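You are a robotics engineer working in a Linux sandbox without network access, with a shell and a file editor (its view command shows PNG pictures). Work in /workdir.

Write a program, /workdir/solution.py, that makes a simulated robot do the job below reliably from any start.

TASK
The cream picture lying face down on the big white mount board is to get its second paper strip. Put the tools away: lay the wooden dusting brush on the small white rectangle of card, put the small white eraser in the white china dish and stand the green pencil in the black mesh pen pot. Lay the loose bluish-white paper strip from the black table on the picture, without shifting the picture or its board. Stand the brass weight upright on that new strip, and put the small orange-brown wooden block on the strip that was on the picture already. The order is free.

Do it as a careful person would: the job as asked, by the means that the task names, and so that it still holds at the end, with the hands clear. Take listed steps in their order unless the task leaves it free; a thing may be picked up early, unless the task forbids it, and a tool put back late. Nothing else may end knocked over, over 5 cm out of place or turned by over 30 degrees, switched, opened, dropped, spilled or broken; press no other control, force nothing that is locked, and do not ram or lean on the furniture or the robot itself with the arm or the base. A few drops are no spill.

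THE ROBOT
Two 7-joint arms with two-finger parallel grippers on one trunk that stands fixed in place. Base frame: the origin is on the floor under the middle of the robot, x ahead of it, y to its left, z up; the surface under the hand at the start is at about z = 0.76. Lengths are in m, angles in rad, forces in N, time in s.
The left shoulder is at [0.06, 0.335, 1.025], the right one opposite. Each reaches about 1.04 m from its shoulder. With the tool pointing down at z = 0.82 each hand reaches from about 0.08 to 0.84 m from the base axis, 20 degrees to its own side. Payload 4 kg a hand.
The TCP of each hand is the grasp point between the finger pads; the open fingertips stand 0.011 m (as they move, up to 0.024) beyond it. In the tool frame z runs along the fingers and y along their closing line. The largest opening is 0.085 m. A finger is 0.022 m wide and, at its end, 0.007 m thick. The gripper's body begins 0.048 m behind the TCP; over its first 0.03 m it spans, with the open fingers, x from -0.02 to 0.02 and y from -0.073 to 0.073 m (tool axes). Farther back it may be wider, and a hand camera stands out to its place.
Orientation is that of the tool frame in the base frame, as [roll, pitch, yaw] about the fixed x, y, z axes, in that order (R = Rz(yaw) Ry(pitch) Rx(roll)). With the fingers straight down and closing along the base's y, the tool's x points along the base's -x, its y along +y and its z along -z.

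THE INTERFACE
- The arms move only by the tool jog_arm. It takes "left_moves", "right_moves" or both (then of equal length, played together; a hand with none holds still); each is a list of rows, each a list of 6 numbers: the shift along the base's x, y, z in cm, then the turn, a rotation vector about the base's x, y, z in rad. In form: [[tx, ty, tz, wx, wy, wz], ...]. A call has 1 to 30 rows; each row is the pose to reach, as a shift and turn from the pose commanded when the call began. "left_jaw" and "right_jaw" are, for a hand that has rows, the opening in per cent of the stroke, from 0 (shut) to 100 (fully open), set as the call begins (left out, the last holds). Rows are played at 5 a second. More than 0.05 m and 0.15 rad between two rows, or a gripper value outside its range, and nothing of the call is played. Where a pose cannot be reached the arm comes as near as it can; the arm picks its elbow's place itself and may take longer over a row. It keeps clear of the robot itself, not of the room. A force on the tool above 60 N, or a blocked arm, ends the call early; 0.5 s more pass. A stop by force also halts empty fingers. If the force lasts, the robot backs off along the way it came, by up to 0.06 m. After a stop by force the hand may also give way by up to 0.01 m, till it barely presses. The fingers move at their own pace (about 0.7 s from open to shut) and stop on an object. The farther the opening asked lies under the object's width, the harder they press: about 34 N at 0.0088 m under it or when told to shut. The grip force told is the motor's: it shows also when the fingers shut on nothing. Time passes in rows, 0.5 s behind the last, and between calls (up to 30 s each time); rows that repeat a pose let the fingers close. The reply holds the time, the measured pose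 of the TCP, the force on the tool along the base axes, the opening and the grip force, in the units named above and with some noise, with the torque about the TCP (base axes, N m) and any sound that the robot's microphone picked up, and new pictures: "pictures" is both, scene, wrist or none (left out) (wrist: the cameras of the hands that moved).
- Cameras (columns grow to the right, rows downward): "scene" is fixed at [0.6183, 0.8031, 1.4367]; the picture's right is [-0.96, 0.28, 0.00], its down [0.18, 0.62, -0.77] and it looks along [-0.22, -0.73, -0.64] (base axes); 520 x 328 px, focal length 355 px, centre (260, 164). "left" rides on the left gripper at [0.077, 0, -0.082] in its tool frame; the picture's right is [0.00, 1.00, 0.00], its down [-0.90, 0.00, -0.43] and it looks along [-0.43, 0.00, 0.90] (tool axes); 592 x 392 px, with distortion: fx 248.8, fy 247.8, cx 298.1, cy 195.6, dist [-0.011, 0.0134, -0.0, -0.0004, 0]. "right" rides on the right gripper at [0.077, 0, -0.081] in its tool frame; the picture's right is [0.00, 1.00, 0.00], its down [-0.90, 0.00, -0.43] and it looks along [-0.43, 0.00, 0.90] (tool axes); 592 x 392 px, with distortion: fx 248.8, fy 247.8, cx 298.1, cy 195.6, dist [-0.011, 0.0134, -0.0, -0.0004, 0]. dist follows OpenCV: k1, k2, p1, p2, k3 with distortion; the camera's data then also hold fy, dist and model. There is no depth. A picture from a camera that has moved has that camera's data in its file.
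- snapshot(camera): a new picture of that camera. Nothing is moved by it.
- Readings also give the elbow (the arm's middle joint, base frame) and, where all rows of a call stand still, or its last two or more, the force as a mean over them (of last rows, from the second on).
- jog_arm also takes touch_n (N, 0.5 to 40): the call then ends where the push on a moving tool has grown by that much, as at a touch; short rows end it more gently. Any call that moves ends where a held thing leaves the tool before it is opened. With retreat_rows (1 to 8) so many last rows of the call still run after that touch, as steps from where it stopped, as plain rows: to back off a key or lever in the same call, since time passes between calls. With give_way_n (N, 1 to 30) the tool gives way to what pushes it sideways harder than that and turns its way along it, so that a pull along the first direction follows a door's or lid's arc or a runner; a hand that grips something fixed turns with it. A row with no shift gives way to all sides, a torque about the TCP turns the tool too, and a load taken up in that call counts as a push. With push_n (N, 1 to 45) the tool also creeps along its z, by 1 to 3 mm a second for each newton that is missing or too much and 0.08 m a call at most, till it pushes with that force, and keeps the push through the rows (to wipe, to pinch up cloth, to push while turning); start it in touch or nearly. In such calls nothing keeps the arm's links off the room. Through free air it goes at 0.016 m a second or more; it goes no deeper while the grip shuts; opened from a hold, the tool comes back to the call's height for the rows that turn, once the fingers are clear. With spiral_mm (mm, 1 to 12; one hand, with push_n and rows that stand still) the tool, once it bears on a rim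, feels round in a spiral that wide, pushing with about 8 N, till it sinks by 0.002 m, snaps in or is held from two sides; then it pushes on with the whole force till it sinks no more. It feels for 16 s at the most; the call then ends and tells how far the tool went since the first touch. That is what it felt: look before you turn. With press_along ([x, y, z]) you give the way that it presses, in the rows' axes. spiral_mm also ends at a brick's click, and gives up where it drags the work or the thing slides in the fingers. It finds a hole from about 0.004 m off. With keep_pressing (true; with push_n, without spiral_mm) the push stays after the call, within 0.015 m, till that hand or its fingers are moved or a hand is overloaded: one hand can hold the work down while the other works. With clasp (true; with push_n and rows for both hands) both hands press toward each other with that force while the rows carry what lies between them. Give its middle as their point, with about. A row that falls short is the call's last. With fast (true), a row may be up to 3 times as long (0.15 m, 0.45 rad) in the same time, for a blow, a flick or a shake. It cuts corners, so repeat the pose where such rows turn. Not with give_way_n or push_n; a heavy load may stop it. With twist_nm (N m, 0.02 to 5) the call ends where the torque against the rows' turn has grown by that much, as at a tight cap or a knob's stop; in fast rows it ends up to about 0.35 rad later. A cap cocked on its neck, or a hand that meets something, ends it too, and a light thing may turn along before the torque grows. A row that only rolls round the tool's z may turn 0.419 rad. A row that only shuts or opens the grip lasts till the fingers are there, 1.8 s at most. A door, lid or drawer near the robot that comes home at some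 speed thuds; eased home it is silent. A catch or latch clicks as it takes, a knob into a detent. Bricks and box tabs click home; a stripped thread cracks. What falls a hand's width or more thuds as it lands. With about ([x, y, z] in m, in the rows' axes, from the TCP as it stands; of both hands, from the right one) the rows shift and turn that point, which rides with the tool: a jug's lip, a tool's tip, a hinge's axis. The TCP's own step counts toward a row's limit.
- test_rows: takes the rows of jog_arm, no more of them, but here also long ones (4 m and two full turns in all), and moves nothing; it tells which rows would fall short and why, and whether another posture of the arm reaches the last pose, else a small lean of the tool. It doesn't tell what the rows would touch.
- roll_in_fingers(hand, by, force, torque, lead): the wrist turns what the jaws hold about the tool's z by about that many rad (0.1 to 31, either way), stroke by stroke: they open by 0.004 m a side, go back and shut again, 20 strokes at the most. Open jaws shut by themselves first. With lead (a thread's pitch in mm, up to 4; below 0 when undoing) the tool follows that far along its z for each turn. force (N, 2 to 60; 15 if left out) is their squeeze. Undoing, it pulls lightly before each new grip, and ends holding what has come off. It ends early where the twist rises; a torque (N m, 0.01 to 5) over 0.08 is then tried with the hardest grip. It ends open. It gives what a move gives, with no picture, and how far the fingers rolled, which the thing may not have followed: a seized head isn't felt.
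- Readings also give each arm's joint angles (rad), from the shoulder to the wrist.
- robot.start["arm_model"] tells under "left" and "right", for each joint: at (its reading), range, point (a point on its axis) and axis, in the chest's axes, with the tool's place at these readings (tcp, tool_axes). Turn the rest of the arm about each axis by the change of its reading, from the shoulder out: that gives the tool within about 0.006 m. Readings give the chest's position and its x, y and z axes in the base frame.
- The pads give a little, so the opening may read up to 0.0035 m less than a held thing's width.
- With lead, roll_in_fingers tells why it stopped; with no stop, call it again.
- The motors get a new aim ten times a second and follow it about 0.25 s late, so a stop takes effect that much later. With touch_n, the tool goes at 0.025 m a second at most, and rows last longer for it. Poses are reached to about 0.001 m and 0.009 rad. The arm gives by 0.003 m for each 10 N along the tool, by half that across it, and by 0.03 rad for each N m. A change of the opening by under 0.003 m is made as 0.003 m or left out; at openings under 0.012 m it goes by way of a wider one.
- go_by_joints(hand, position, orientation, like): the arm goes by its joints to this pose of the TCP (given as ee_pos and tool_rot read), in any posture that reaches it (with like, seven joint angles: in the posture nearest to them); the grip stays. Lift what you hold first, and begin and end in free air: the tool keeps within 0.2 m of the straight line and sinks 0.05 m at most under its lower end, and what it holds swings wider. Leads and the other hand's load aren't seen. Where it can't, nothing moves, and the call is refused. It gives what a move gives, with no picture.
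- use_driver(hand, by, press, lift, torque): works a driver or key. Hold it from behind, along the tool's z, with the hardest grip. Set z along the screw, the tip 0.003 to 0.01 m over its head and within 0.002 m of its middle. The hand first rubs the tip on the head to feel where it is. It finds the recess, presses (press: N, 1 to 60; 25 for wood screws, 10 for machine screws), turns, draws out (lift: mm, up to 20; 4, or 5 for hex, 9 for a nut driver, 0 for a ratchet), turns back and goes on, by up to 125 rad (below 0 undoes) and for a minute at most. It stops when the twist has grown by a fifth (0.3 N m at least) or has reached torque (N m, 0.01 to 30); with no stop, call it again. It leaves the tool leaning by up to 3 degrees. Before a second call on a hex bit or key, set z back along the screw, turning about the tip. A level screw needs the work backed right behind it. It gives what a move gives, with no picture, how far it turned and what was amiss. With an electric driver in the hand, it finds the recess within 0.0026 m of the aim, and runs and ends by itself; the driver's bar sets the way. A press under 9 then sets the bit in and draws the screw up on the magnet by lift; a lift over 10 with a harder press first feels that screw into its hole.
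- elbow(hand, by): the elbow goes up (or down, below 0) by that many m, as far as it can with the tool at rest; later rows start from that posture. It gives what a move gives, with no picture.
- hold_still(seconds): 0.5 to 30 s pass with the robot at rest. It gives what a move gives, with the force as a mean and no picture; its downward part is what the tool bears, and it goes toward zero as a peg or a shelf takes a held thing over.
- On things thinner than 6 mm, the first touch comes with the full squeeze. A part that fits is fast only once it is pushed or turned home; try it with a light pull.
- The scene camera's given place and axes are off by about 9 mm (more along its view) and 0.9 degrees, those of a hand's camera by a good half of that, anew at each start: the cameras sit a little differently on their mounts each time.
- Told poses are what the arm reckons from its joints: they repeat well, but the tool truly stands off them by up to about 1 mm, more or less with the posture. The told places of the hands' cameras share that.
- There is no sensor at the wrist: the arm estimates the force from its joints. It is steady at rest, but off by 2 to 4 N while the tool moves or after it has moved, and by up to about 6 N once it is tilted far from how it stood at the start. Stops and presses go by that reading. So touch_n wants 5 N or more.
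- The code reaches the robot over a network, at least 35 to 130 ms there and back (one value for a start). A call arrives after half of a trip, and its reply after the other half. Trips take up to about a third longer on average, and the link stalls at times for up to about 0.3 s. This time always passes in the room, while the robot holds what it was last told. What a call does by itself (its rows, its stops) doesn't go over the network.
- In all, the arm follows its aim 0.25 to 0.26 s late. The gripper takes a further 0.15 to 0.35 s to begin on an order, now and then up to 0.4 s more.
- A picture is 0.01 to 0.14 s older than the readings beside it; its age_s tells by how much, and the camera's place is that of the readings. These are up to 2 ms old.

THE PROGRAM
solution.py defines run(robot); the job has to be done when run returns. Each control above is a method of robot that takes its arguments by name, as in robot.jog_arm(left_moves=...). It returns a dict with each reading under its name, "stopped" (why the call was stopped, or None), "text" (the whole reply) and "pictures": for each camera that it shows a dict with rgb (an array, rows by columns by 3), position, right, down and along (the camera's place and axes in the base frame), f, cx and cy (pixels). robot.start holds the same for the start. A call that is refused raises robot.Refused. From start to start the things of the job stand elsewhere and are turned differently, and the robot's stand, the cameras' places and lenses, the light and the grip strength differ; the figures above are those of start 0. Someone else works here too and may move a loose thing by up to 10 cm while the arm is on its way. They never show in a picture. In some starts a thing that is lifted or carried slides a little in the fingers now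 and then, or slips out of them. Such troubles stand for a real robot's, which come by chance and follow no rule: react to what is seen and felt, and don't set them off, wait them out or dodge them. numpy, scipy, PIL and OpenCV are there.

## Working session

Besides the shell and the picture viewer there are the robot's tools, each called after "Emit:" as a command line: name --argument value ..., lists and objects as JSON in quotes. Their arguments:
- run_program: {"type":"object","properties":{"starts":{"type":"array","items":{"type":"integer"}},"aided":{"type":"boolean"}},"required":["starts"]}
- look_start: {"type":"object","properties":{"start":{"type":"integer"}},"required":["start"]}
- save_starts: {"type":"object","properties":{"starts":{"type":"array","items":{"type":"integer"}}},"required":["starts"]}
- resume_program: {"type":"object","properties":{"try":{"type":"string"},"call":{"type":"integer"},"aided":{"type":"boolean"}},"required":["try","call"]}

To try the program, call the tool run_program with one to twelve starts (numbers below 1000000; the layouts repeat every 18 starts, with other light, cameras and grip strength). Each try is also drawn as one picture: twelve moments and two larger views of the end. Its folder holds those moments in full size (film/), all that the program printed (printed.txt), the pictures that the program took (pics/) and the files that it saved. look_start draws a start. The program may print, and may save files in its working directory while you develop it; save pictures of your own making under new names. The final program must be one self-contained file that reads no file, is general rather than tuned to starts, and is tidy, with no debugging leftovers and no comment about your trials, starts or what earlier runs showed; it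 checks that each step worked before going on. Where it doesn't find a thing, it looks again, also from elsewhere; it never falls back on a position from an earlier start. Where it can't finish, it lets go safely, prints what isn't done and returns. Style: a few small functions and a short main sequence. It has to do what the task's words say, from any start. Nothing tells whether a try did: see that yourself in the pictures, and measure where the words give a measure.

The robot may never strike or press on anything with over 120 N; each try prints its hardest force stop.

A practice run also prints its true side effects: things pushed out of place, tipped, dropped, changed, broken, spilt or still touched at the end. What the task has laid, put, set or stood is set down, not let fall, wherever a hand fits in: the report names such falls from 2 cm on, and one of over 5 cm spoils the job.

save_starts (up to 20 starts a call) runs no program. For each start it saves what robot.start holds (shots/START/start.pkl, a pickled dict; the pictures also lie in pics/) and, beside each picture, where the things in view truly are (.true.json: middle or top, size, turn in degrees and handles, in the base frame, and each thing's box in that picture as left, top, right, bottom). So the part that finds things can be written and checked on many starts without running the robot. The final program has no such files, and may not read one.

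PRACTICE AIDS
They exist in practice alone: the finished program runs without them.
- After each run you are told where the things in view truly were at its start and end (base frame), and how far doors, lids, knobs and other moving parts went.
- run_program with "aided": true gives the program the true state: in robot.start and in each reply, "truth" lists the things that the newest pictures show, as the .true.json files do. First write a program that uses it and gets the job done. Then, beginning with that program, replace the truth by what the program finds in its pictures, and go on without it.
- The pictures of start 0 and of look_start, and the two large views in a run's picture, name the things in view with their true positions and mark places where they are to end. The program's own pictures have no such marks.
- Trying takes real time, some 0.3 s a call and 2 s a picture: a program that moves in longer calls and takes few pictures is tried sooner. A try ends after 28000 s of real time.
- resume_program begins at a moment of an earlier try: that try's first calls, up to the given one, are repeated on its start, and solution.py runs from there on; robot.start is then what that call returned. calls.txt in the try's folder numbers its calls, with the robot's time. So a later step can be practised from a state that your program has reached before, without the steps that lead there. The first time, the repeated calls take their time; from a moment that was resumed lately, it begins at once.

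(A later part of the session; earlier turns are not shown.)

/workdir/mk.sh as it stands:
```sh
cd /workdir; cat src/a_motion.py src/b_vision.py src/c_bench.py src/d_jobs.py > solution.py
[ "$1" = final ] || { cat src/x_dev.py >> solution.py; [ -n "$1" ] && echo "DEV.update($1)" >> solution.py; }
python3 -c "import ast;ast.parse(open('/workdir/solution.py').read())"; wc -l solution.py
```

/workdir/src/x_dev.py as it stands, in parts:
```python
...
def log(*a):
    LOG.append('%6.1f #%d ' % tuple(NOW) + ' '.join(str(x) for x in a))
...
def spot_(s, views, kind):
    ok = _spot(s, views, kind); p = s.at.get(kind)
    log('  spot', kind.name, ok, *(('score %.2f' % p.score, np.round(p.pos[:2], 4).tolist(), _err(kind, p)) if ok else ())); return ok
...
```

Emit:
run_program --starts '[78,79,80,81,82,83,84,85,86]'

```text
start 78: the program ran to its end; ended at 344 s after 173 calls; force stops 0; side effects: none; picture: runs/044_start78/film.png
truly, at the start (base frame, m): flat dusting brush middle [0.308, 0.22, 0.765], turned 0.0 degrees; mount board offcut middle [0.754, 0.301, 0.761], turned -124.0 degrees; eraser middle [0.326, 0.086, 0.767], turned -142.0 degrees; white china dish middle [0.397, -0.459, 0.781], turned -175.0 degrees; green pencil middle [0.581, 0.281, 0.764], turned -79.0 degrees; pen pot middle [0.731, 0.031, 0.809], turned -120.0 degrees; paper strip middle [0.33, -0.23, 0.76], its own corners [[0.302, -0.082, 0.76], [0.312, -0.379, 0.76], [0.358, -0.378, 0.761], [0.348, -0.081, 0.761]], 100% lying open; watercolour picture middle [0.375, 0.17, 0.761], its own corners [[0.287, 0.309, 0.762], [0.298, 0.026, 0.762], [0.462, 0.032, 0.762], [0.451, 0.315, 0.762]], 100% lying open; brass paper weight middle [0.439, -0.179, 0.782], turned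 59.0 degrees; pine offcut middle [0.568, 0.079, 0.767], turned 172.0 degrees; picture's paper strip middle [0.432, 0.18, 0.762], its own corners [[0.403, 0.328, 0.763], [0.415, 0.031, 0.763], [0.461, 0.033, 0.762], [0.449, 0.33, 0.762]], 100% lying open; white mount board middle [0.376, 0.168, 0.761], turned -88.0 degrees
truly, at the end (base frame, m): flat dusting brush middle [0.753, 0.302, 0.766], turned -34.0 degrees; mount board offcut middle [0.754, 0.301, 0.761], turned -124.0 degrees; eraser middle [0.397, -0.459, 0.771], turned 165.0 degrees; white china dish middle [0.397, -0.459, 0.781], turned -175.0 degrees; green pencil middle [0.735, 0.018, 0.833], turned 105.0 degrees; pen pot middle [0.731, 0.031, 0.809], turned -120.0 degrees; paper strip middle [0.354, 0.168, 0.762], its own corners [[0.332, 0.316, 0.762], [0.329, 0.02, 0.763], [0.376, 0.02, 0.763], [0.378, 0.316, 0.762]], 100% lying open; watercolour picture middle [0.375, 0.17, 0.761], its own corners [[0.287, 0.309, 0.762], [0.298, 0.026, 0.762], [0.462, 0.032, 0.762], [0.451, 0.315, 0.762]], 100% lying open; brass paper weight middle [0.354, 0.17, 0.783], turned 47.0 degrees; pine offcut middle [0.431, 0.18, 0.768], turned 92.0 degrees; picture's paper strip middle [0.432, 0.18, 0.762], its own corners [[0.403, 0.328, 0.763], [0.415, 0.031, 0.763], [0.461, 0.033, 0.762], [0.449, 0.33, 0.762]], 100% lying open; opened tape roll middle [0.421, 0.514, 0.775], turned -90.0 degrees; second length of tape middle [0.442, 0.504, 0.775], its own corners [[0.431, 0.49, 0.761], [0.445, 0.523, 0.761], [0.446, 0.519, 0.79], [0.432, 0.491, 0.79]], 19% lying open; bone folder middle [0.325, -0.75, 0.763], turned 78.0 degrees; aluminium ruler middle [0.572, 0.433, 0.764], turned -88.0 degrees; near turn button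 middle [0.54, -0.333, 0.792], turned to 0.0 degrees (shut 0.0, open 90.0)
truly, parts that move: near turn button turns from 0 (shut) to 90 (open) degrees: 0 at the start, 0 to 0 on the way, 0 at the end; left turn button turns from 0 (shut) to 90 (open) degrees: 0 at the start, 0 to 0 on the way, 0 at the end; right turn button turns from 0 (shut) to 90 (open) degrees: 0 at the start, 0 to 0 on the way, 0 at the end; far turn button turns from 0 (shut) to 90 (open) degrees: 0 at the start, 0 to 0 on the way, 0 at the end
Still to do: lay the second strip on the picture.
All done.

start 79: the program ran to its end; ended at 298 s after 146 calls; force stops 0; side effects: none; picture: runs/044_start79/film.png
truly, at the start (base frame, m): flat dusting brush middle [0.358, 0.37, 0.765], turned 0.0 degrees; mount board offcut middle [0.684, 0.457, 0.761], turned 120.0 degrees; eraser middle [0.415, 0.25, 0.767], turned 48.0 degrees; white china dish middle [0.496, -0.165, 0.781], turned 9.0 degrees; green pencil middle [0.704, 0.281, 0.764], turned -5.0 degrees; pen pot middle [0.82, 0.165, 0.809], turned 106.0 degrees; paper strip middle [0.38, -0.08, 0.76], its own corners [[0.352, 0.068, 0.76], [0.362, -0.229, 0.76], [0.408, -0.228, 0.761], [0.398, 0.069, 0.761]], 100% lying open; watercolour picture middle [0.425, 0.32, 0.761], its own corners [[0.337, 0.459, 0.762], [0.348, 0.176, 0.762], [0.512, 0.182, 0.762], [0.501, 0.465, 0.762]], 100% lying open; brass paper weight middle [0.489, 0.025, 0.782], turned -74.0 degrees; pine offcut middle [0.599, 0.095, 0.767], turned -53.0 degrees; picture's paper strip middle [0.482, 0.33, 0.762], its own corners [[0.453, 0.478, 0.763], [0.465, 0.181, 0.763], [0.512, 0.183, 0.762], [0.499, 0.48, 0.762]], 100% lying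 open; white mount board middle [0.426, 0.318, 0.761], turned -88.0 degrees; third length of tape middle [0.464, 0.642, 0.775], its own corners [[0.45, 0.651, 0.761], [0.48, 0.64, 0.761], [0.481, 0.641, 0.79], [0.45, 0.65, 0.79]], 18% lying open; second length of tape middle [0.492, 0.654, 0.775], its own corners [[0.481, 0.64, 0.761], [0.495, 0.673, 0.761], [0.496, 0.669, 0.79], [0.482, 0.641, 0.79]], 19% lying open; opened tape roll middle [0.471, 0.664, 0.775], turned -90.0 degrees; fourth length of tape middle [0.449, 0.668, 0.775], its own corners [[0.456, 0.684, 0.761], [0.449, 0.652, 0.761], [0.45, 0.651, 0.79], [0.457, 0.684, 0.79]], 19% lying open
truly, at the end (base frame, m): flat dusting brush middle [0.683, 0.459, 0.766], turned 31.0 degrees; mount board offcut middle [0.684, 0.457, 0.761], turned 120.0 degrees; eraser middle [0.502, -0.166, 0.771], turned -15.0 degrees; white china dish middle [0.496, -0.165, 0.781], turned 9.0 degrees; green pencil middle [0.826, 0.153, 0.833], turned 108.0 degrees; pen pot middle [0.82, 0.165, 0.809], turned 106.0 degrees; paper strip middle [0.409, 0.323, 0.761], its own corners [[0.379, 0.47, 0.762], [0.394, 0.173, 0.763], [0.44, 0.176, 0.763], [0.425, 0.472, 0.763]], 100% lying open; watercolour picture middle [0.425, 0.32, 0.761], its own corners [[0.337, 0.459, 0.762], [0.348, 0.176, 0.762], [0.512, 0.182, 0.762], [0.501, 0.465, 0.762]], 100% lying open; brass paper weight middle [0.409, 0.324, 0.783], turned -24.0 degrees; pine offcut middle [0.482, 0.33, 0.768], turned -87.0 degrees; picture's paper strip middle [0.482, 0.33, 0.762], its own corners [[0.453, 0.478, 0.763], [0.465, 0.181, 0.763], [0.511, 0.183, 0.762], [0.499, 0.48, 0.762]], 100% lying open; bone folder middle [0.375, -0.6, 0.763], turned 78.0 degrees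; opened tape roll middle [0.471, 0.664, 0.775], turned -90.0 degrees; second length of tape middle [0.492, 0.654, 0.775], its own corners [[0.481, 0.64, 0.761], [0.495, 0.673, 0.761], [0.496, 0.669, 0.79], [0.482, 0.641, 0.79]], 19% lying open; aluminium ruler middle [0.622, 0.583, 0.764], turned -88.0 degrees; brown backing board middle [0.65, -0.605, 0.761], turned 1.0 degrees
truly, parts that move: near turn button turns from 0 (shut) to 90 (open) degrees: 0 at the start, 0 to 0 on the way, 0 at the end; left turn button turns from 0 (shut) to 90 (open) degrees: 0 at the start, 0 to 0 on the way, 0 at the end; far turn button turns from 0 (shut) to 90 (open) degrees: 0 at the start, 0 to 0 on the way, 0 at the end
All done.

start 80: the program ran to its end; ended at 283 s after 146 calls; force stops 0; side effects: none; picture: runs/044_start80/film.png
truly, at the start (base frame, m): flat dusting brush middle [0.408, 0.27, 0.765], turned 0.0 degrees; mount board offcut middle [0.873, 0.267, 0.761], turned -174.0 degrees; eraser middle [0.453, 0.168, 0.767], turned 5.0 degrees; white china dish middle [0.534, -0.204, 0.781], turned -85.0 degrees; green pencil middle [0.78, 0.384, 0.764], turned -176.0 degrees; pen pot middle [0.844, 0.068, 0.809], turned -56.0 degrees; paper strip middle [0.43, -0.18, 0.76], its own corners [[0.402, -0.032, 0.76], [0.412, -0.329, 0.76], [0.458, -0.328, 0.761], [0.448, -0.031, 0.761]], 100% lying open; watercolour picture middle [0.475, 0.221, 0.761], its own corners [[0.387, 0.359, 0.762], [0.398, 0.076, 0.762], [0.562, 0.082, 0.762], [0.551, 0.365, 0.762]], 100% lying open; brass paper weight middle [0.638, 0.085, 0.782], turned 79.0 degrees; pine offcut middle [0.637, 0.199, 0.767], turned -37.0 degrees; picture's paper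 strip middle [0.532, 0.231, 0.762], its own corners [[0.503, 0.378, 0.763], [0.515, 0.081, 0.763], [0.561, 0.083, 0.762], [0.549, 0.38, 0.762]], 100% lying open; white mount board middle [0.476, 0.218, 0.761], turned -88.0 degrees
truly, at the end (base frame, m): flat dusting brush middle [0.873, 0.265, 0.766], turned -84.0 degrees; mount board offcut middle [0.873, 0.267, 0.761], turned -174.0 degrees; eraser middle [0.539, -0.203, 0.771], turned 15.0 degrees; white china dish middle [0.534, -0.204, 0.781], turned -85.0 degrees; green pencil middle [0.844, 0.051, 0.836], turned -83.0 degrees; pen pot middle [0.844, 0.068, 0.809], turned -56.0 degrees; paper strip middle [0.46, 0.226, 0.761], its own corners [[0.429, 0.373, 0.763], [0.445, 0.076, 0.762], [0.491, 0.079, 0.763], [0.475, 0.375, 0.763]], 100% lying open; watercolour picture middle [0.475, 0.221, 0.761], its own corners [[0.387, 0.359, 0.762], [0.398, 0.076, 0.762], [0.562, 0.082, 0.762], [0.551, 0.365, 0.762]], 100% lying open; brass paper weight middle [0.46, 0.225, 0.783], turned 80.0 degrees; pine offcut middle [0.532, 0.228, 0.768], turned -88.0 degrees; picture's paper strip middle [0.532, 0.231, 0.762], its own corners [[0.503, 0.378, 0.763], [0.515, 0.081, 0.763], [0.561, 0.083, 0.762], [0.549, 0.38, 0.762]], 100% lying open; opened tape roll middle [0.521, 0.564, 0.775], turned -90.0 degrees; bone folder middle [0.425, -0.7, 0.763], turned 78.0 degrees; aluminium ruler middle [0.672, 0.483, 0.764], turned -88.0 degrees; brown backing board middle [0.7, -0.705, 0.761], turned 1.0 degrees; near turn button middle [0.641, -0.283, 0.792], turned to 0.0 degrees (shut 0.0, open 90.0)
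truly, parts that move: near turn button turns from 0 (shut) to 90 (open) degrees: 0 at the start, 0 to 0 on the way, 0 at the end; left turn button turns from 0 (shut) to 90 (open) degrees: 0 at the start, 0 to 0 on the way, 0 at the end; far turn button turns from 0 (shut) to 90 (open) degrees: 0 at the start, 0 to 0 on the way, 0 at the end
All done.

start 81: the program ran to its end; ended at 290 s after 147 calls; force stops 0; side effects: none; picture: runs/044_start81/film.png
truly, at the start (base frame, m): flat dusting brush middle [0.308, 0.27, 0.765], turned 0.0 degrees; mount board offcut middle [0.764, 0.229, 0.761], turned 61.0 degrees; eraser middle [0.348, 0.174, 0.767], turned 56.0 degrees; white china dish middle [0.363, -0.47, 0.781], turned 96.0 degrees; green pencil middle [0.634, 0.39, 0.764], turned -5.0 degrees; pen pot middle [0.723, 0.018, 0.809], turned 134.0 degrees; paper strip middle [0.33, -0.18, 0.76], its own corners [[0.302, -0.032, 0.76], [0.312, -0.329, 0.76], [0.358, -0.328, 0.761], [0.348, -0.031, 0.761]], 100% lying open; watercolour picture middle [0.375, 0.221, 0.761], its own corners [[0.287, 0.359, 0.762], [0.298, 0.076, 0.762], [0.462, 0.082, 0.762], [0.451, 0.365, 0.762]], 100% lying open; brass paper weight middle [0.609, 0.096, 0.782], turned 39.0 degrees; pine offcut middle [0.4, -0.02, 0.767], turned -94.0 degrees; picture's paper strip middle [0.432, 0.231, 0.762], its own corners [[0.403, 0.378, 0.763], [0.415, 0.081, 0.763], [0.461, 0.083, 0.762], [0.449, 0.38, 0.762]], 100% lying open; near turn button middle [0.541, -0.283, 0.792], turned to 0.0 degrees (shut 0.0, open 90.0); left turn button middle [0.653, -0.081, 0.792], turned to 0.0 degrees (shut 0.0, open 90.0); white mount board middle [0.376, 0.218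, 0.761], turned -88.0 degrees; aluminium ruler middle [0.572, 0.483, 0.764], turned -88.0 degrees; filler sheet middle [0.665, -0.271, 0.785], its own corners [[0.57, -0.116, 0.785], [0.57, -0.426, 0.785], [0.76, -0.426, 0.785], [0.76, -0.116, 0.785]], 100% lying open
truly, at the end (base frame, m): flat dusting brush middle [0.767, 0.228, 0.766], turned -28.0 degrees; mount board offcut middle [0.764, 0.229, 0.761], turned 61.0 degrees; eraser middle [0.366, -0.471, 0.771], turned -30.0 degrees; white china dish middle [0.363, -0.47, 0.781], turned 96.0 degrees; green pencil middle [0.728, 0.003, 0.836], turned -75.0 degrees; pen pot middle [0.723, 0.018, 0.809], turned 134.0 degrees; paper strip middle [0.361, 0.222, 0.761], its own corners [[0.331, 0.369, 0.762], [0.346, 0.072, 0.763], [0.392, 0.075, 0.763], [0.377, 0.371, 0.763]], 100% lying open; watercolour picture middle [0.375, 0.221, 0.761], its own corners [[0.287, 0.359, 0.762], [0.298, 0.076, 0.762], [0.462, 0.082, 0.762], [0.451, 0.365, 0.762]], 100% lying open; brass paper weight middle [0.363, 0.222, 0.783], turned -3.0 degrees; pine offcut middle [0.433, 0.23, 0.768], turned -87.0 degrees; picture's paper strip middle [0.432, 0.231, 0.762], its own corners [[0.402, 0.378, 0.763], [0.415, 0.081, 0.763], [0.462, 0.083, 0.762], [0.449, 0.38, 0.762]], 100% lying open; opened tape roll middle [0.421, 0.564, 0.775], turned -90.0 degrees; bone folder middle [0.325, -0.7, 0.763], turned 78.0 degrees; aluminium ruler middle [0.572, 0.483, 0.764], turned -88.0 degrees; brown backing board middle [0.6, -0.705, 0.761], turned 1.0 degrees; right turn button middle [0.677, -0.461, 0.792], turned to 0.0 degrees (shut 0.0, open 90.0)
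truly, parts that move: near turn button turns from 0 (shut) to 90 (open) degrees: 0 at the start, 0 to 0 on the way, 0 at the end; left turn button turns from 0 (shut) to 90 (open) degrees: 0 at the start, 0 to 0 on the way, 0 at the end; right turn button turns from 0 (shut) to 90 (open) degrees: 0 at the start, 0 to 0 on the way, 0 at the end; far turn button turns from 0 (shut) to 90 (open) degrees: 0 at the start, 0 to 0 on the way, 0 at the end
All done.

start 82: the program ran to its end; ended at 325 s after 164 calls; force stops 0; side effects: none; picture: runs/044_start82/film.png
truly, at the start (base frame, m): flat dusting brush middle [0.308, 0.42, 0.765], turned 0.0 degrees; mount board offcut middle [0.784, 0.44, 0.761], turned -21.0 degrees; eraser middle [0.358, 0.32, 0.767], turned -100.0 degrees; white china dish middle [0.445, -0.148, 0.781], turned 74.0 degrees; green pencil middle [0.601, 0.539, 0.764], turned 173.0 degrees; pen pot middle [0.73, 0.243, 0.809], turned 100.0 degrees; paper strip middle [0.33, -0.03, 0.76], its own corners [[0.302, 0.118, 0.76], [0.312, -0.179, 0.76], [0.358, -0.178, 0.761], [0.348, 0.119, 0.761]], 100% lying open; watercolour picture middle [0.375, 0.371, 0.761], its own corners [[0.287, 0.509, 0.762], [0.298, 0.226, 0.762], [0.462, 0.232, 0.762], [0.451, 0.515, 0.762]], 100% lying open; brass paper weight middle [0.416, 0.041, 0.782], turned -161.0 degrees; pine offcut middle [0.565, 0.315, 0.767], turned 80.0 degrees; picture's paper strip middle [0.432, 0.381, 0.762], its own corners [[0.403, 0.528, 0.763], [0.415, 0.231, 0.763], [0.461, 0.233, 0.762], [0.449, 0.53, 0.762]], 100% lying open; near turn button middle [0.541, -0.133, 0.792], turned to 0.0 degrees (shut 0.0, open 90.0); left turn button middle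 [0.653, 0.069, 0.792], turned to 0.0 degrees (shut 0.0, open 90.0); filler sheet middle [0.665, -0.121, 0.785], its own corners [[0.57, 0.034, 0.785], [0.57, -0.276, 0.785], [0.76, -0.276, 0.785], [0.76, 0.034, 0.785]], 100% lying open; white window mat middle [0.665, -0.121, 0.784], turned -90.0 degrees; pine picture frame middle [0.665, -0.121, 0.775], turned -90.0 degrees
truly, at the end (base frame, m): flat dusting brush middle [0.785, 0.441, 0.766], turned -112.0 degrees; mount board offcut middle [0.784, 0.44, 0.761], turned -21.0 degrees; eraser middle [0.444, -0.145, 0.771], turned 135.0 degrees; white china dish middle [0.445, -0.148, 0.781], turned 74.0 degrees; green pencil middle [0.743, 0.239, 0.833], turned 163.0 degrees; pen pot middle [0.73, 0.243, 0.809], turned 100.0 degrees; paper strip middle [0.363, 0.372, 0.761], its own corners [[0.331, 0.519, 0.762], [0.349, 0.223, 0.763], [0.395, 0.225, 0.763], [0.377, 0.522, 0.763]], 100% lying open; watercolour picture middle [0.375, 0.371, 0.761], its own corners [[0.288, 0.509, 0.762], [0.298, 0.226, 0.762], [0.462, 0.232, 0.762], [0.452, 0.515, 0.762]], 100% lying open; brass paper weight middle [0.367, 0.374, 0.783], turned -109.0 degrees; pine offcut middle [0.432, 0.382, 0.768], turned -88.0 degrees; picture's paper strip middle [0.432, 0.38, 0.762], its own corners [[0.403, 0.528, 0.763], [0.415, 0.231, 0.763], [0.461, 0.233, 0.762], [0.449, 0.53, 0.762]], 100% lying open; bone folder middle [0.325, -0.55, 0.763], turned 78.0 degrees; second length of tape middle [0.442, 0.704, 0.775], its own corners [[0.431, 0.69, 0.761], [0.445, 0.723, 0.761], [0.445, 0.719, 0.79], [0.432, 0.691, 0.79]], 19% lying open; opened tape roll middle [0.421, 0.714, 0.775], turned -90.0 degrees; aluminium ruler middle [0.572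, 0.633, 0.764], turned -88.0 degrees; brown backing board middle [0.6, -0.555, 0.761], turned 1.0 degrees
truly, parts that move: near turn button turns from 0 (shut) to 90 (open) degrees: 0 at the start, 0 to 0 on the way, 0 at the end; left turn button turns from 0 (shut) to 90 (open) degrees: 0 at the start, 0 to 0 on the way, 0 at the end; right turn button turns from 0 (shut) to 90 (open) degrees: 0 at the start, 0 to 0 on the way, 0 at the end; far turn button turns from 0 (shut) to 90 (open) degrees: 0 at the start, 0 to 0 on the way, 0 at the end
Setback: the brush did not get to the card.
Still to do: lay the brush on the card.
All done.

start 83: the program ran to its end; ended at 287 s after 146 calls; force stops 0; side effects: none; picture: runs/044_start83/film.png
truly, at the start (base frame, m): flat dusting brush middle [0.408, 0.22, 0.765], turned 0.0 degrees; mount board offcut middle [0.874, 0.273, 0.761], turned -30.0 degrees; eraser middle [0.462, 0.141, 0.767], turned -106.0 degrees; white china dish middle [0.54, -0.24, 0.781], turned 104.0 degrees; green pencil middle [0.688, 0.231, 0.764], turned 1.0 degrees; pen pot middle [0.813, 0.035, 0.809], turned 114.0 degrees; paper strip middle [0.43, -0.23, 0.76], its own corners [[0.402, -0.082, 0.76], [0.412, -0.379, 0.76], [0.458, -0.378, 0.761], [0.448, -0.081, 0.761]], 100% lying open; watercolour picture middle [0.475, 0.17, 0.761], its own corners [[0.387, 0.309, 0.762], [0.398, 0.026, 0.762], [0.562, 0.032, 0.762], [0.551, 0.315, 0.762]], 100% lying open; brass paper weight middle [0.684, 0.127, 0.782], turned 33.0 degrees; pine offcut middle [0.665, -0.003, 0.767], turned -140.0 degrees; picture's paper strip middle [0.532, 0.18, 0.762], its own corners [[0.503, 0.328, 0.763], [0.515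, 0.031, 0.763], [0.561, 0.033, 0.762], [0.549, 0.33, 0.762]], 100% lying open; white mount board middle [0.476, 0.168, 0.761], turned -88.0 degrees; third length of tape middle [0.514, 0.492, 0.775], its own corners [[0.5, 0.501, 0.761], [0.53, 0.49, 0.761], [0.531, 0.491, 0.79], [0.5, 0.5, 0.79]], 18% lying open; opened tape roll middle [0.521, 0.514, 0.775], turned -90.0 degrees; fourth length of tape middle [0.499, 0.518, 0.775], its own corners [[0.506, 0.534, 0.761], [0.499, 0.502, 0.761], [0.5, 0.501, 0.79], [0.507, 0.534, 0.79]], 19% lying open; aluminium ruler middle [0.672, 0.433, 0.764], turned -88.0 degrees
truly, at the end (base frame, m): flat dusting brush middle [0.875, 0.273, 0.766], turned 60.0 degrees; mount board offcut middle [0.874, 0.273, 0.761], turned -30.0 degrees; eraser middle [0.539, -0.239, 0.771], turned 180.0 degrees; white china dish middle [0.54, -0.24, 0.781], turned 104.0 degrees; green pencil middle [0.822, 0.024, 0.833], turned 110.0 degrees; pen pot middle [0.813, 0.035, 0.809], turned 114.0 degrees; paper strip middle [0.461, 0.174, 0.761], its own corners [[0.431, 0.321, 0.762], [0.445, 0.025, 0.762], [0.492, 0.027, 0.763], [0.477, 0.323, 0.763]], 100% lying open; watercolour picture middle [0.475, 0.17, 0.761], its own corners [[0.387, 0.309, 0.762], [0.398, 0.026, 0.762], [0.562, 0.032, 0.762], [0.551, 0.315, 0.762]], 100% lying open; brass paper weight middle [0.463, 0.174, 0.783], turned -10.0 degrees; pine offcut middle [0.532, 0.181, 0.768], turned -87.0 degrees; picture's paper strip middle [0.532, 0.18, 0.762], its own corners [[0.503, 0.328, 0.763], [0.515, 0.031, 0.763], [0.561, 0.033, 0.762], [0.549, 0.33, 0.762]], 100% lying open; opened tape roll middle [0.521, 0.514, 0.775], turned -90.0 degrees; bone folder middle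 [0.425, -0.75, 0.763], turned 78.0 degrees; aluminium ruler middle [0.672, 0.433, 0.764], turned -88.0 degrees; near turn button middle [0.64, -0.333, 0.792], turned to 0.0 degrees (shut 0.0, open 90.0); brown backing board middle [0.7, -0.755, 0.761], turned 1.0 degrees
truly, parts that move: near turn button turns from 0 (shut) to 90 (open) degrees: 0 at the start, 0 to 0 on the way, 0 at the end; left turn button turns from 0 (shut) to 90 (open) degrees: 0 at the start, 0 to 0 on the way, 0 at the end; far turn button turns from 0 (shut) to 90 (open) degrees: 0 at the start, 0 to 0 on the way, 0 at the end
All done.

start 84: the program ran to its end; ended at 311 s after 159 calls; force stops 0; side effects: none; picture: runs/044_start84/film.png
truly, at the start (base frame, m): flat dusting brush middle [0.308, 0.32, 0.765], turned 0.0 degrees; mount board offcut middle [0.655, 0.326, 0.761], turned 99.0 degrees; eraser middle [0.345, 0.238, 0.767], turned -109.0 degrees; white china dish middle [0.443, -0.252, 0.781], turned 3.0 degrees; green pencil middle [0.688, 0.452, 0.764], turned -159.0 degrees; pen pot middle [0.78, 0.081, 0.809], turned 88.0 degrees; paper strip middle [0.33, -0.13, 0.76], its own corners [[0.302, 0.018, 0.76], [0.312, -0.279, 0.76], [0.358, -0.278, 0.761], [0.348, 0.019, 0.761]], 100% lying open; watercolour picture middle [0.375, 0.27, 0.761], its own corners [[0.287, 0.409, 0.762], [0.298, 0.126, 0.762], [0.462, 0.132, 0.762], [0.451, 0.415, 0.762]], 100% lying open; brass paper weight middle [0.412, 0.046, 0.782], turned -167.0 degrees; pine offcut middle [0.616, 0.186, 0.767], turned 87.0 degrees; picture's paper strip middle [0.432, 0.28, 0.762], its own corners [[0.403, 0.428, 0.763], [0.415, 0.131, 0.763], [0.462, 0.133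, 0.762], [0.449, 0.43, 0.762]], 100% lying open; near turn button middle [0.541, -0.233, 0.792], turned to 0.0 degrees (shut 0.0, open 90.0); left turn button middle [0.653, -0.031, 0.792], turned to 0.0 degrees (shut 0.0, open 90.0); third length of tape middle [0.414, 0.592, 0.775], its own corners [[0.4, 0.601, 0.761], [0.43, 0.59, 0.761], [0.431, 0.591, 0.79], [0.4, 0.6, 0.79]], 18% lying open; second length of tape middle [0.442, 0.604, 0.775], its own corners [[0.431, 0.59, 0.761], [0.445, 0.623, 0.761], [0.446, 0.619, 0.79], [0.432, 0.591, 0.79]], 19% lying open; aluminium ruler middle [0.572, 0.533, 0.764], turned -88.0 degrees
truly, at the end (base frame, m): flat dusting brush middle [0.656, 0.326, 0.766], turned 9.0 degrees; mount board offcut middle [0.655, 0.326, 0.761], turned 99.0 degrees; eraser middle [0.441, -0.253, 0.771], turned -180.0 degrees; white china dish middle [0.443, -0.252, 0.781], turned 3.0 degrees; green pencil middle [0.78, 0.065, 0.836], turned -89.0 degrees; pen pot middle [0.78, 0.081, 0.809], turned 88.0 degrees; paper strip middle [0.361, 0.272, 0.761], its own corners [[0.332, 0.419, 0.762], [0.343, 0.122, 0.763], [0.39, 0.124, 0.763], [0.379, 0.421, 0.763]], 100% lying open; watercolour picture middle [0.375, 0.27, 0.761], its own corners [[0.287, 0.409, 0.762], [0.298, 0.126, 0.762], [0.462, 0.132, 0.762], [0.451, 0.415, 0.762]], 100% lying open; brass paper weight middle [0.363, 0.272, 0.783], turned -134.0 degrees; pine offcut middle [0.43, 0.279, 0.768], turned 93.0 degrees; picture's paper strip middle [0.432, 0.28, 0.762], its own corners [[0.403, 0.428, 0.763], [0.415, 0.131, 0.763], [0.462, 0.133, 0.762], [0.449, 0.43, 0.762]], 100% lying open; opened tape roll middle [0.421, 0.614, 0.775], turned -90.0 degrees; second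 length of tape middle [0.442, 0.604, 0.775], its own corners [[0.431, 0.59, 0.761], [0.445, 0.623, 0.761], [0.446, 0.619, 0.79], [0.432, 0.591, 0.79]], 19% lying open; bone folder middle [0.325, -0.65, 0.763], turned 78.0 degrees; aluminium ruler middle [0.572, 0.533, 0.764], turned -88.0 degrees; brown backing board middle [0.6, -0.655, 0.761], turned 1.0 degrees
truly, parts that move: near turn button turns from 0 (shut) to 90 (open) degrees: 0 at the start, 0 to 0 on the way, 0 at the end; left turn button turns from 0 (shut) to 90 (open) degrees: 0 at the start, 0 to 0 on the way, 0 at the end; right turn button turns from 0 (shut) to 90 (open) degrees: 0 at the start, 0 to 0 on the way, 0 at the end; far turn button turns from 0 (shut) to 90 (open) degrees: 0 at the start, 0 to 0 on the way, 0 at the end
All done.

start 85: the program ran to its end; ended at 331 s after 178 calls; force stops 0; side effects: none; picture: runs/044_start85/film.png
truly, at the start (base frame, m): flat dusting brush middle [0.308, 0.32, 0.765], turned 0.0 degrees; mount board offcut middle [0.642, 0.267, 0.761], turned 100.0 degrees; eraser middle [0.37, 0.195, 0.767], turned 98.0 degrees; white china dish middle [0.278, -0.365, 0.781], turned 5.0 degrees; green pencil middle [0.768, 0.415, 0.764], turned -147.0 degrees; pen pot middle [0.768, 0.121, 0.809], turned -60.0 degrees; paper strip middle [0.33, -0.13, 0.76], its own corners [[0.302, 0.018, 0.76], [0.312, -0.279, 0.76], [0.358, -0.278, 0.761], [0.348, 0.019, 0.761]], 100% lying open; watercolour picture middle [0.375, 0.27, 0.761], its own corners [[0.287, 0.409, 0.762], [0.298, 0.126, 0.762], [0.462, 0.132, 0.762], [0.451, 0.415, 0.762]], 100% lying open; brass paper weight middle [0.476, -0.042, 0.782], turned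 104.0 degrees; pine offcut middle [0.501, 0.028, 0.767], turned 1.0 degrees; picture's paper strip middle [0.432, 0.28, 0.762], its own corners [[0.403, 0.428, 0.763], [0.415, 0.131, 0.763], [0.462, 0.133, 0.762], [0.449, 0.43, 0.762]], 100% lying open; near turn button middle [0.541, -0.233, 0.792], turned to 0.0 degrees (shut 0.0, open 90.0); left turn button middle [0.653, -0.031, 0.792], turned to 0.0 degrees (shut 0.0, open 90.0); white mount board middle [0.376, 0.268, 0.761], turned -88.0 degrees; filler sheet middle [0.665, -0.221, 0.785], its own corners [[0.57, -0.066, 0.785], [0.57, -0.376, 0.785], [0.76, -0.376, 0.785], [0.76, -0.066, 0.785]], 100% lying open; white window mat middle [0.665, -0.221, 0.784], turned -90.0 degrees
truly, at the end (base frame, m): flat dusting brush middle [0.643, 0.267, 0.766], turned 11.0 degrees; mount board offcut middle [0.642, 0.267, 0.761], turned 100.0 degrees; eraser middle [0.281, -0.363, 0.771], turned 0.0 degrees; white china dish middle [0.278, -0.365, 0.781], turned 5.0 degrees; green pencil middle [0.771, 0.105, 0.836], turned -87.0 degrees; pen pot middle [0.768, 0.121, 0.809], turned -60.0 degrees; paper strip middle [0.361, 0.276, 0.761], its own corners [[0.328, 0.423, 0.762], [0.349, 0.127, 0.762], [0.395, 0.13, 0.763], [0.374, 0.426, 0.762]], 100% lying open; watercolour picture middle [0.375, 0.271, 0.761], its own corners [[0.287, 0.409, 0.762], [0.298, 0.126, 0.762], [0.462, 0.132, 0.762], [0.451, 0.415, 0.762]], 100% lying open; brass paper weight middle [0.363, 0.277, 0.783], turned 87.0 degrees; pine offcut middle [0.433, 0.281, 0.768], turned 92.0 degrees; picture's paper strip middle [0.432, 0.281, 0.762], its own corners [[0.403, 0.428, 0.763], [0.415, 0.131, 0.763], [0.461, 0.133, 0.762], [0.449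, 0.43, 0.762]], 100% lying open; opened tape roll middle [0.421, 0.614, 0.775], turned -90.0 degrees; second length of tape middle [0.442, 0.604, 0.775], its own corners [[0.431, 0.59, 0.761], [0.445, 0.623, 0.761], [0.446, 0.619, 0.79], [0.432, 0.591, 0.79]], 19% lying open; bone folder middle [0.325, -0.65, 0.763], turned 78.0 degrees; aluminium ruler middle [0.572, 0.533, 0.764], turned -88.0 degrees; brown backing board middle [0.6, -0.655, 0.761], turned 1.0 degrees
truly, parts that move: near turn button turns from 0 (shut) to 90 (open) degrees: 0 at the start, 0 to 0 on the way, 0 at the end; left turn button turns from 0 (shut) to 90 (open) degrees: 0 at the start, 0 to 0 on the way, 0 at the end; right turn button turns from 0 (shut) to 90 (open) degrees: 0 at the start, 0 to 0 on the way, 0 at the end; far turn button turns from 0 (shut) to 90 (open) degrees: 0 at the start, 0 to 0 on the way, 0 at the end
All done.

start 86: the program ran to its end; ended at 317 s after 162 calls; force stops 0; side effects: none; picture: runs/044_start86/film.png
truly, at the start (base frame, m): flat dusting brush middle [0.358, 0.42, 0.765], turned 0.0 degrees; mount board offcut middle [0.828, 0.417, 0.761], turned -155.0 degrees; eraser middle [0.387, 0.277, 0.767], turned -68.0 degrees; white china dish middle [0.481, -0.173, 0.781], turned -91.0 degrees; green pencil middle [0.598, 0.495, 0.764], turned -112.0 degrees; pen pot middle [0.827, 0.241, 0.809], turned -170.0 degrees; paper strip middle [0.38, -0.03, 0.76], its own corners [[0.352, 0.118, 0.76], [0.362, -0.179, 0.76], [0.408, -0.178, 0.761], [0.398, 0.119, 0.761]], 100% lying open; watercolour picture middle [0.425, 0.37, 0.761], its own corners [[0.337, 0.509, 0.762], [0.348, 0.226, 0.762], [0.512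, 0.232, 0.762], [0.501, 0.515, 0.762]], 100% lying open; brass paper weight middle [0.521, 0.111, 0.782], turned 84.0 degrees; pine offcut middle [0.667, 0.333, 0.767], turned 103.0 degrees; picture's paper strip middle [0.482, 0.38, 0.762], its own corners [[0.453, 0.528, 0.763], [0.465, 0.231, 0.763], [0.512, 0.233, 0.762], [0.499, 0.53, 0.762]], 100% lying open; near turn button middle [0.591, -0.133, 0.792], turned to 0.0 degrees (shut 0.0, open 90.0); white mount board middle [0.426, 0.368, 0.761], turned -88.0 degrees; left turn button middle [0.703, 0.069, 0.792], turned to 0.0 degrees (shut 0.0, open 90.0); third length of tape middle [0.464, 0.692, 0.775], its own corners [[0.45, 0.701, 0.761], [0.481, 0.69, 0.761], [0.481, 0.691, 0.79], [0.45, 0.7, 0.79]], 18% lying open; second length of tape middle [0.492, 0.704, 0.775], its own corners [[0.481, 0.69, 0.761], [0.495, 0.723, 0.761], [0.496, 0.719, 0.79], [0.482, 0.691, 0.79]], 19% lying open
truly, at the end (base frame, m): flat dusting brush middle [0.828, 0.417, 0.766], turned -64.0 degrees; mount board offcut middle [0.828, 0.417, 0.761], turned -155.0 degrees; eraser middle [0.485, -0.175, 0.771], turned -45.0 degrees; white china dish middle [0.481, -0.173, 0.781], turned -91.0 degrees; green pencil middle [0.84, 0.236, 0.833], turned 163.0 degrees; pen pot middle [0.827, 0.241, 0.809], turned -170.0 degrees; paper strip middle [0.408, 0.374, 0.761], its own corners [[0.38, 0.522, 0.762], [0.391, 0.225, 0.762], [0.437, 0.227, 0.763], [0.426, 0.523, 0.763]], 100% lying open; watercolour picture middle [0.425, 0.371, 0.761], its own corners [[0.337, 0.509, 0.762], [0.348, 0.226, 0.762], [0.512, 0.232, 0.762], [0.501, 0.515, 0.762]], 100% lying open; brass paper weight middle [0.411, 0.377, 0.783], turned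 116.0 degrees; pine offcut middle [0.482, 0.385, 0.768], turned -87.0 degrees; picture's paper strip middle [0.482, 0.38, 0.762], its own corners [[0.453, 0.528, 0.763], [0.465, 0.231, 0.763], [0.511, 0.233, 0.762], [0.499, 0.53, 0.762]], 100% lying open; bone folder middle [0.375, -0.55, 0.763], turned 78.0 degrees; third length of tape middle [0.464, 0.692, 0.775], its own corners [[0.45, 0.701, 0.761], [0.481, 0.69, 0.761], [0.481, 0.691, 0.79], [0.45, 0.7, 0.79]], 18% lying open; opened tape roll middle [0.471, 0.714, 0.775], turned -90.0 degrees; second length of tape middle [0.492, 0.704, 0.775], its own corners [[0.481, 0.69, 0.761], [0.495, 0.723, 0.761], [0.496, 0.719, 0.79], [0.482, 0.691, 0.79]], 19% lying open; white mount board middle [0.426, 0.368, 0.761], turned -88.0 degrees
truly, parts that move: near turn button turns from 0 (shut) to 90 (open) degrees: 0 at the start, 0 to 0 on the way, 0 at the end; left turn button turns from 0 (shut) to 90 (open) degrees: 0 at the start, 0 to 0 on the way, 0 at the end; right turn button turns from 0 (shut) to 90 (open) degrees: 0 at the start, 0 to 0 on the way, 0 at the end; far turn button turns from 0 (shut) to 90 (open) degrees: 0 at the start, 0 to 0 on the way, 0 at the end
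All done.
```

```bash
cd /workdir && grep -n "PLAN brush" -A24 runs/043_start9/log.txt | cut -c1-230 | head -34; for s in 79 85 86 82 78; do echo == $s; awk '{printf "%s", substr($4,1,1)}' runs/044_start$s/calls.txt; echo; done; grep -l "did not get to the" runs/0[2-4]*/printed.txt | xargs grep -H "did not get to the" | cut -c1-100
```

```text
22:  45.6 #16 PLAN brush left cost 0.74 Hold(along=-0.035, width=0.02, tips=0.002, cost=0.0) pitch -0.13 tilt 0.00
23-  59.7 #17 go_by_joints l 0 {} [0.3065, 0.2607, 0.9436] w0.0851 F [0, 0, 0] q [0.3, 0.1, 0.0, 2.1, -0.0, 1.0, -0.2] 
24-  59.7 #18   locate brush moved 0.0020 score 0.83 [0.3065, 0.27] yaw 0 err -1.5 0.0
25-  61.6 #19 jog_arm l 6 {'left_jaw': 58.8} [0.2741, 0.2703, 0.8483] w0.0503 F [0, 1, 1] q [0.2, 0.3, 0.0, 2.4, -0.1, 0.6, -0.2] 
26-  61.6 #20   locate brush moved 0.0006 score 0.72 [0.3061, 0.2704] yaw 0 err -1.9 0.4
27-  63.1 #21 jog_arm l 1 {'left_jaw': 47.1} [0.2739, 0.2704, 0.8397] w0.0403 F [0, 0, 0] q [0.2, 0.3, 0.0, 2.4, -0.1, 0.6, -0.2] 
28-  65.9 #22 jog_arm l 11 {'touch_n': 8} [0.2739, 0.2701, 0.7893] w0.0403 F [-1, 0, 2] q [0.2, 0.5, 0.0, 2.4, -0.1, 0.4, -0.2] 
29-  67.2 #23 jog_arm l 1 {'left_jaw': 0.0} [0.2739, 0.2701, 0.7894] w0.0211 F [0, 1, 2] q [0.2, 0.5, 0.0, 2.4, -0.1, 0.4, -0.2] 
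30-  73.1 #24 jog_arm l 26 {} [0.7347, 0.2414, 0.8141] w0.0207 F [-1, 1, 0] q [0.2, 1.2, 0.0, 0.5, 0.1, 1.5, 0.3] 
31-  73.1 #24    truth flat dusting brush [0.308, 0.27, 0.765] -> [0.765, 0.227, 0.79] yaw 0.0 -29.0 tilt 6 None
32-  73.1 #25   locate card None [0.7646, 0.2288] yaw 151 err 0.6 -0.2
33-  74.4 #26 jog_arm l 3 {'touch_n': 7} [0.7354, 0.2422, 0.8037] w0.0207 F [-1, 0, 1] q [0.2, 1.3, 0.0, 0.5, 0.1, 1.5, 0.3] 
34-  74.4 #26    truth flat dusting brush [0.765, 0.227, 0.79] -> [0.766, 0.229, 0.776] yaw -29.0 -28.0 tilt 7 None
35-  76.8 #27 jog_arm l 10 {'touch_n': 5} [0.734, 0.2421, 0.7943] w0.0000 F [0, 1, 0] q [0.2, 1.2, 0.0, 0.5, 0.1, 1.5, 0.3] stopped in row 10 (left hand): the held thing left the tool; the commanded pose is now the
36-  76.8 #27    truth flat dusting brush [0.766, 0.229, 0.776] -> [0.771, 0.24, 0.766] yaw -28.0 -38.0 tilt 0 None
37-  78.0 #28 jog_arm l 1 {'left_jaw': 40.0} [0.734, 0.2421, 0.7944] w0.0340 F [0, 1, 0] q [0.2, 1.2, 0.0, 0.5, 0.1, 1.5, 0.3] 
38-  79.2 #29 jog_arm l 3 {} [0.7337, 0.2419, 0.8248] w0.0340 F [0, 0, -1] q [0.2, 1.2, 0.0, 0.5, 0.1, 1.5, 0.3] 
39-  79.2 #29 PRINT Setback: the brush did not get to the card.
40-  80.5 #30 jog_arm l 4 {} [0.7145, 0.2458, 0.9446] w0.0340 F [0, 0, 0] q [0.2, 1.1, 0.0, 0.4, 0.1, 1.8, 0.3] 
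41-  83.0 #31 go_by_joints l 0 {} [0.7215, 0.2355, 0.9639] w0.0340 F [1, 1, 1] q [0.1, 0.8, -0.0, 1.0, 0.0, 1.2, 0.0] 
42-  84.8 #32 jog_arm l 1 {'left_jaw': 100.0} [0.7214, 0.2354, 0.9642] w0.0851 F [1, 1, 1] q [0.1, 0.8, -0.0, 1.0, 0.0, 1.2, 0.0] 
43-  84.8 #33   locate card moved 0.0015 score 0.80 [0.7633, 0.2294] yaw 151 err -0.7 0.4
44-  85.7 #34 go_by_joints l 0 {} [0.7207, 0.2347, 0.964] w0.0851 F [0, 1, 1] q [0.1, 0.8, -0.0, 1.0, 0.0, 1.2, 0.0] 
45-  85.7 #35   locate brush moved 0.0750 score 0.79 [0.7703, 0.2404] yaw -38 err -0.7 0.4
46-  85.7 #35   locate card moved 0.0004 score 0.78 [0.7633, 0.2291] yaw 151 err -0.7 0.1
== 79
ggsgsggsgsggsggsgsjsjjjjsjjjjjgjsgsjsjjjjsjjjjjjgjgsggsjsjjjjsjjjjjgjsgsjsjjjjjjjjjjjjjjjjgsgsjsjjjjsjjjjjgjsgsjsjjjjgsjjgsjjjgjgjsgsggsggsgsgsgsg
== 85
ggsgsggsgsggsggsggsgsggsgsgsgsgsgsgsgsggsgsgsgsggsjsjjjjsjjjjjgjsggsjsjjjjjsjjjjjgjsggsjsjjjjsjjjjjgjsgsjsjjjjjjjjjjjjjjjjgsgsjsjjjjsjjjjjgjsgsjsjjjjgsjjgsjjjgjgjsgsggsggsgsgsgsg
== 86
ggsgsggsgsggsggsggsgsggsgsgsgsgsgsjsjjjjsjjjjjgjsgsjsjjjjsjjjjjgjgsggsjsjjjjjsjjjjjgjsgsjsjjjjjjjjjjjjjjjjgsgsjsjjjjsjjjjjgjsgsjsjjjjgsjjgsjjjgjgjsgsggsggsgsgsgsg
== 82
ggsgsggsgsggsggsgsjsjjjjjjjgjsgsgsjsjjjjsjjjjjgjsgsjsjjjjsjjjjjjgjgsggsjsjjjjjsjjjjjgjsgsjsjjjjjjjjjjjjjjjjgsgsjsjjjjsjjjjjgjsgsjsjjjjgsjjjgsjjjgjgjsgsggsggsgsgsgsg
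== 78
ggsgsggsgsggsggsgsjsjjjjsjjjjjgjsggsjsjjjjjsjjjjjjgjsggsjsjjjjsjjjjjgjsgsjsjjjjjjjjjjjjjggsggsjsjjjjjjjjjjjjjjjjgsggsjsjjjjsjjjjjjgjgsgsjsjjjjjgsjjjgsjjjgjgjsgsggsggsgsgsgsg
runs/024_start42/printed.txt:81 Trying again to lay the brush on the card: the brush did not get to 
runs/024_start42/printed.txt:390 Trying again to stand the weight on the second strip: the weight di
runs/024_start44/printed.txt:216 Trying again to stand the weight on the second strip: the weight di
runs/027_start51/printed.txt:212 Trying again to stand the weight on the second strip: the weight di
runs/037_start63/printed.txt:Trying again to stand the weight on the second strip: the weight did no
runs/038_start76/printed.txt:Setback: the brush did not get to the card.
runs/038_start77/printed.txt:Setback: the weight did not get to the second strip.
runs/043_start9/printed.txt:79 Setback: the brush did not get to the card.
runs/044_start82/printed.txt:Setback: the brush did not get to the card.
```

View /workdir/runs/044_start85/film.png

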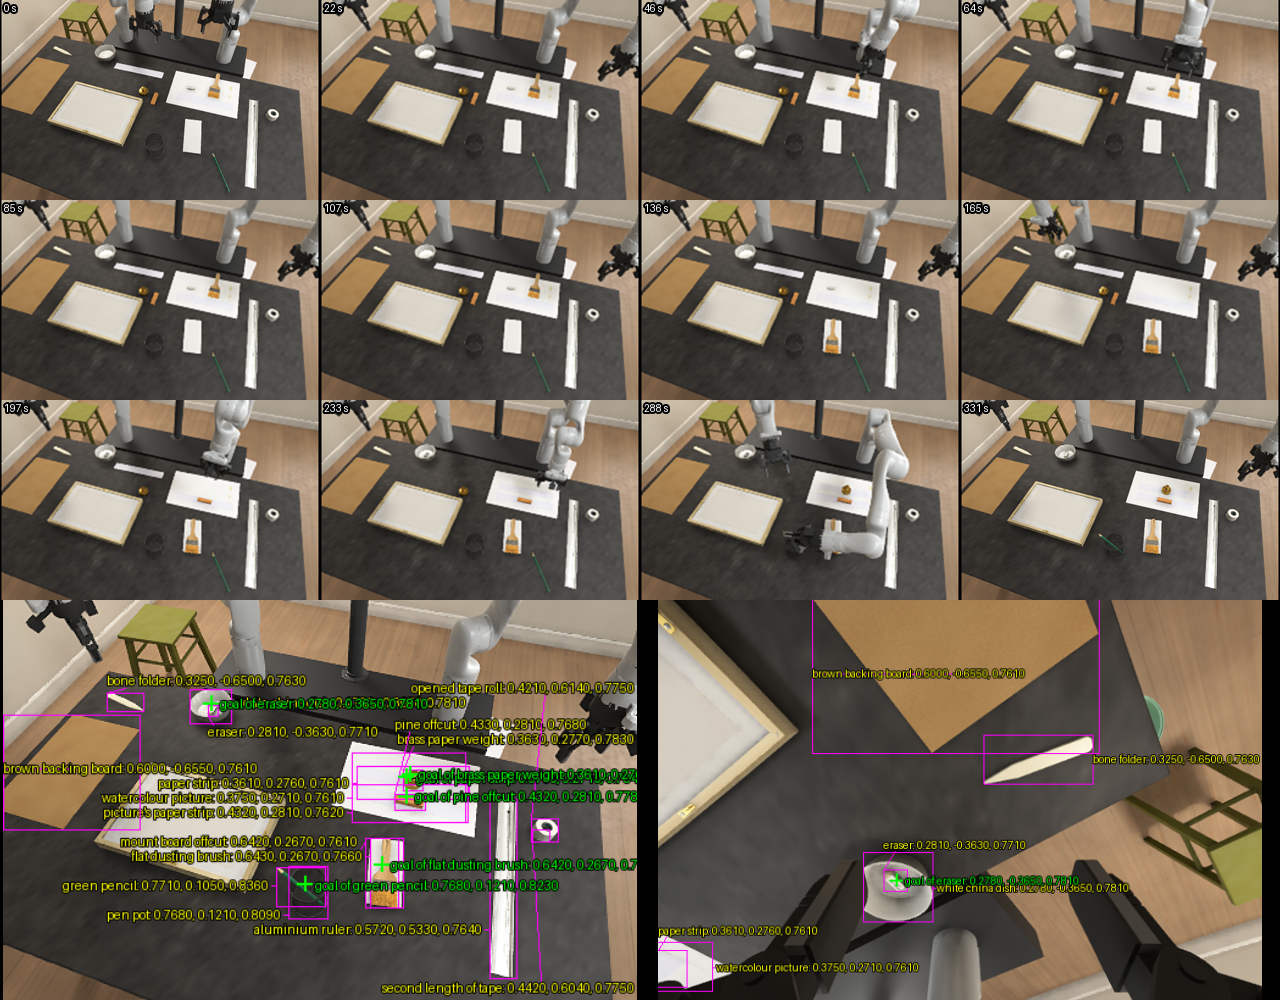

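```bash
cd /workdir && bash mk.sh "jobs=[0]" && sed -i "s/    ok = _spot(s, views, kind); p = s.at.get(kind)/    ok = _spot(s, views, kind); p = s.at.get(kind)\n    if not ok: log('    best', ['%.2f' % s.match(v, kind, v.eye, 0.4).score for v in views])/" solution.py && grep -c "log('    best'" solution.py
```

```text
1172 solution.py
1
```

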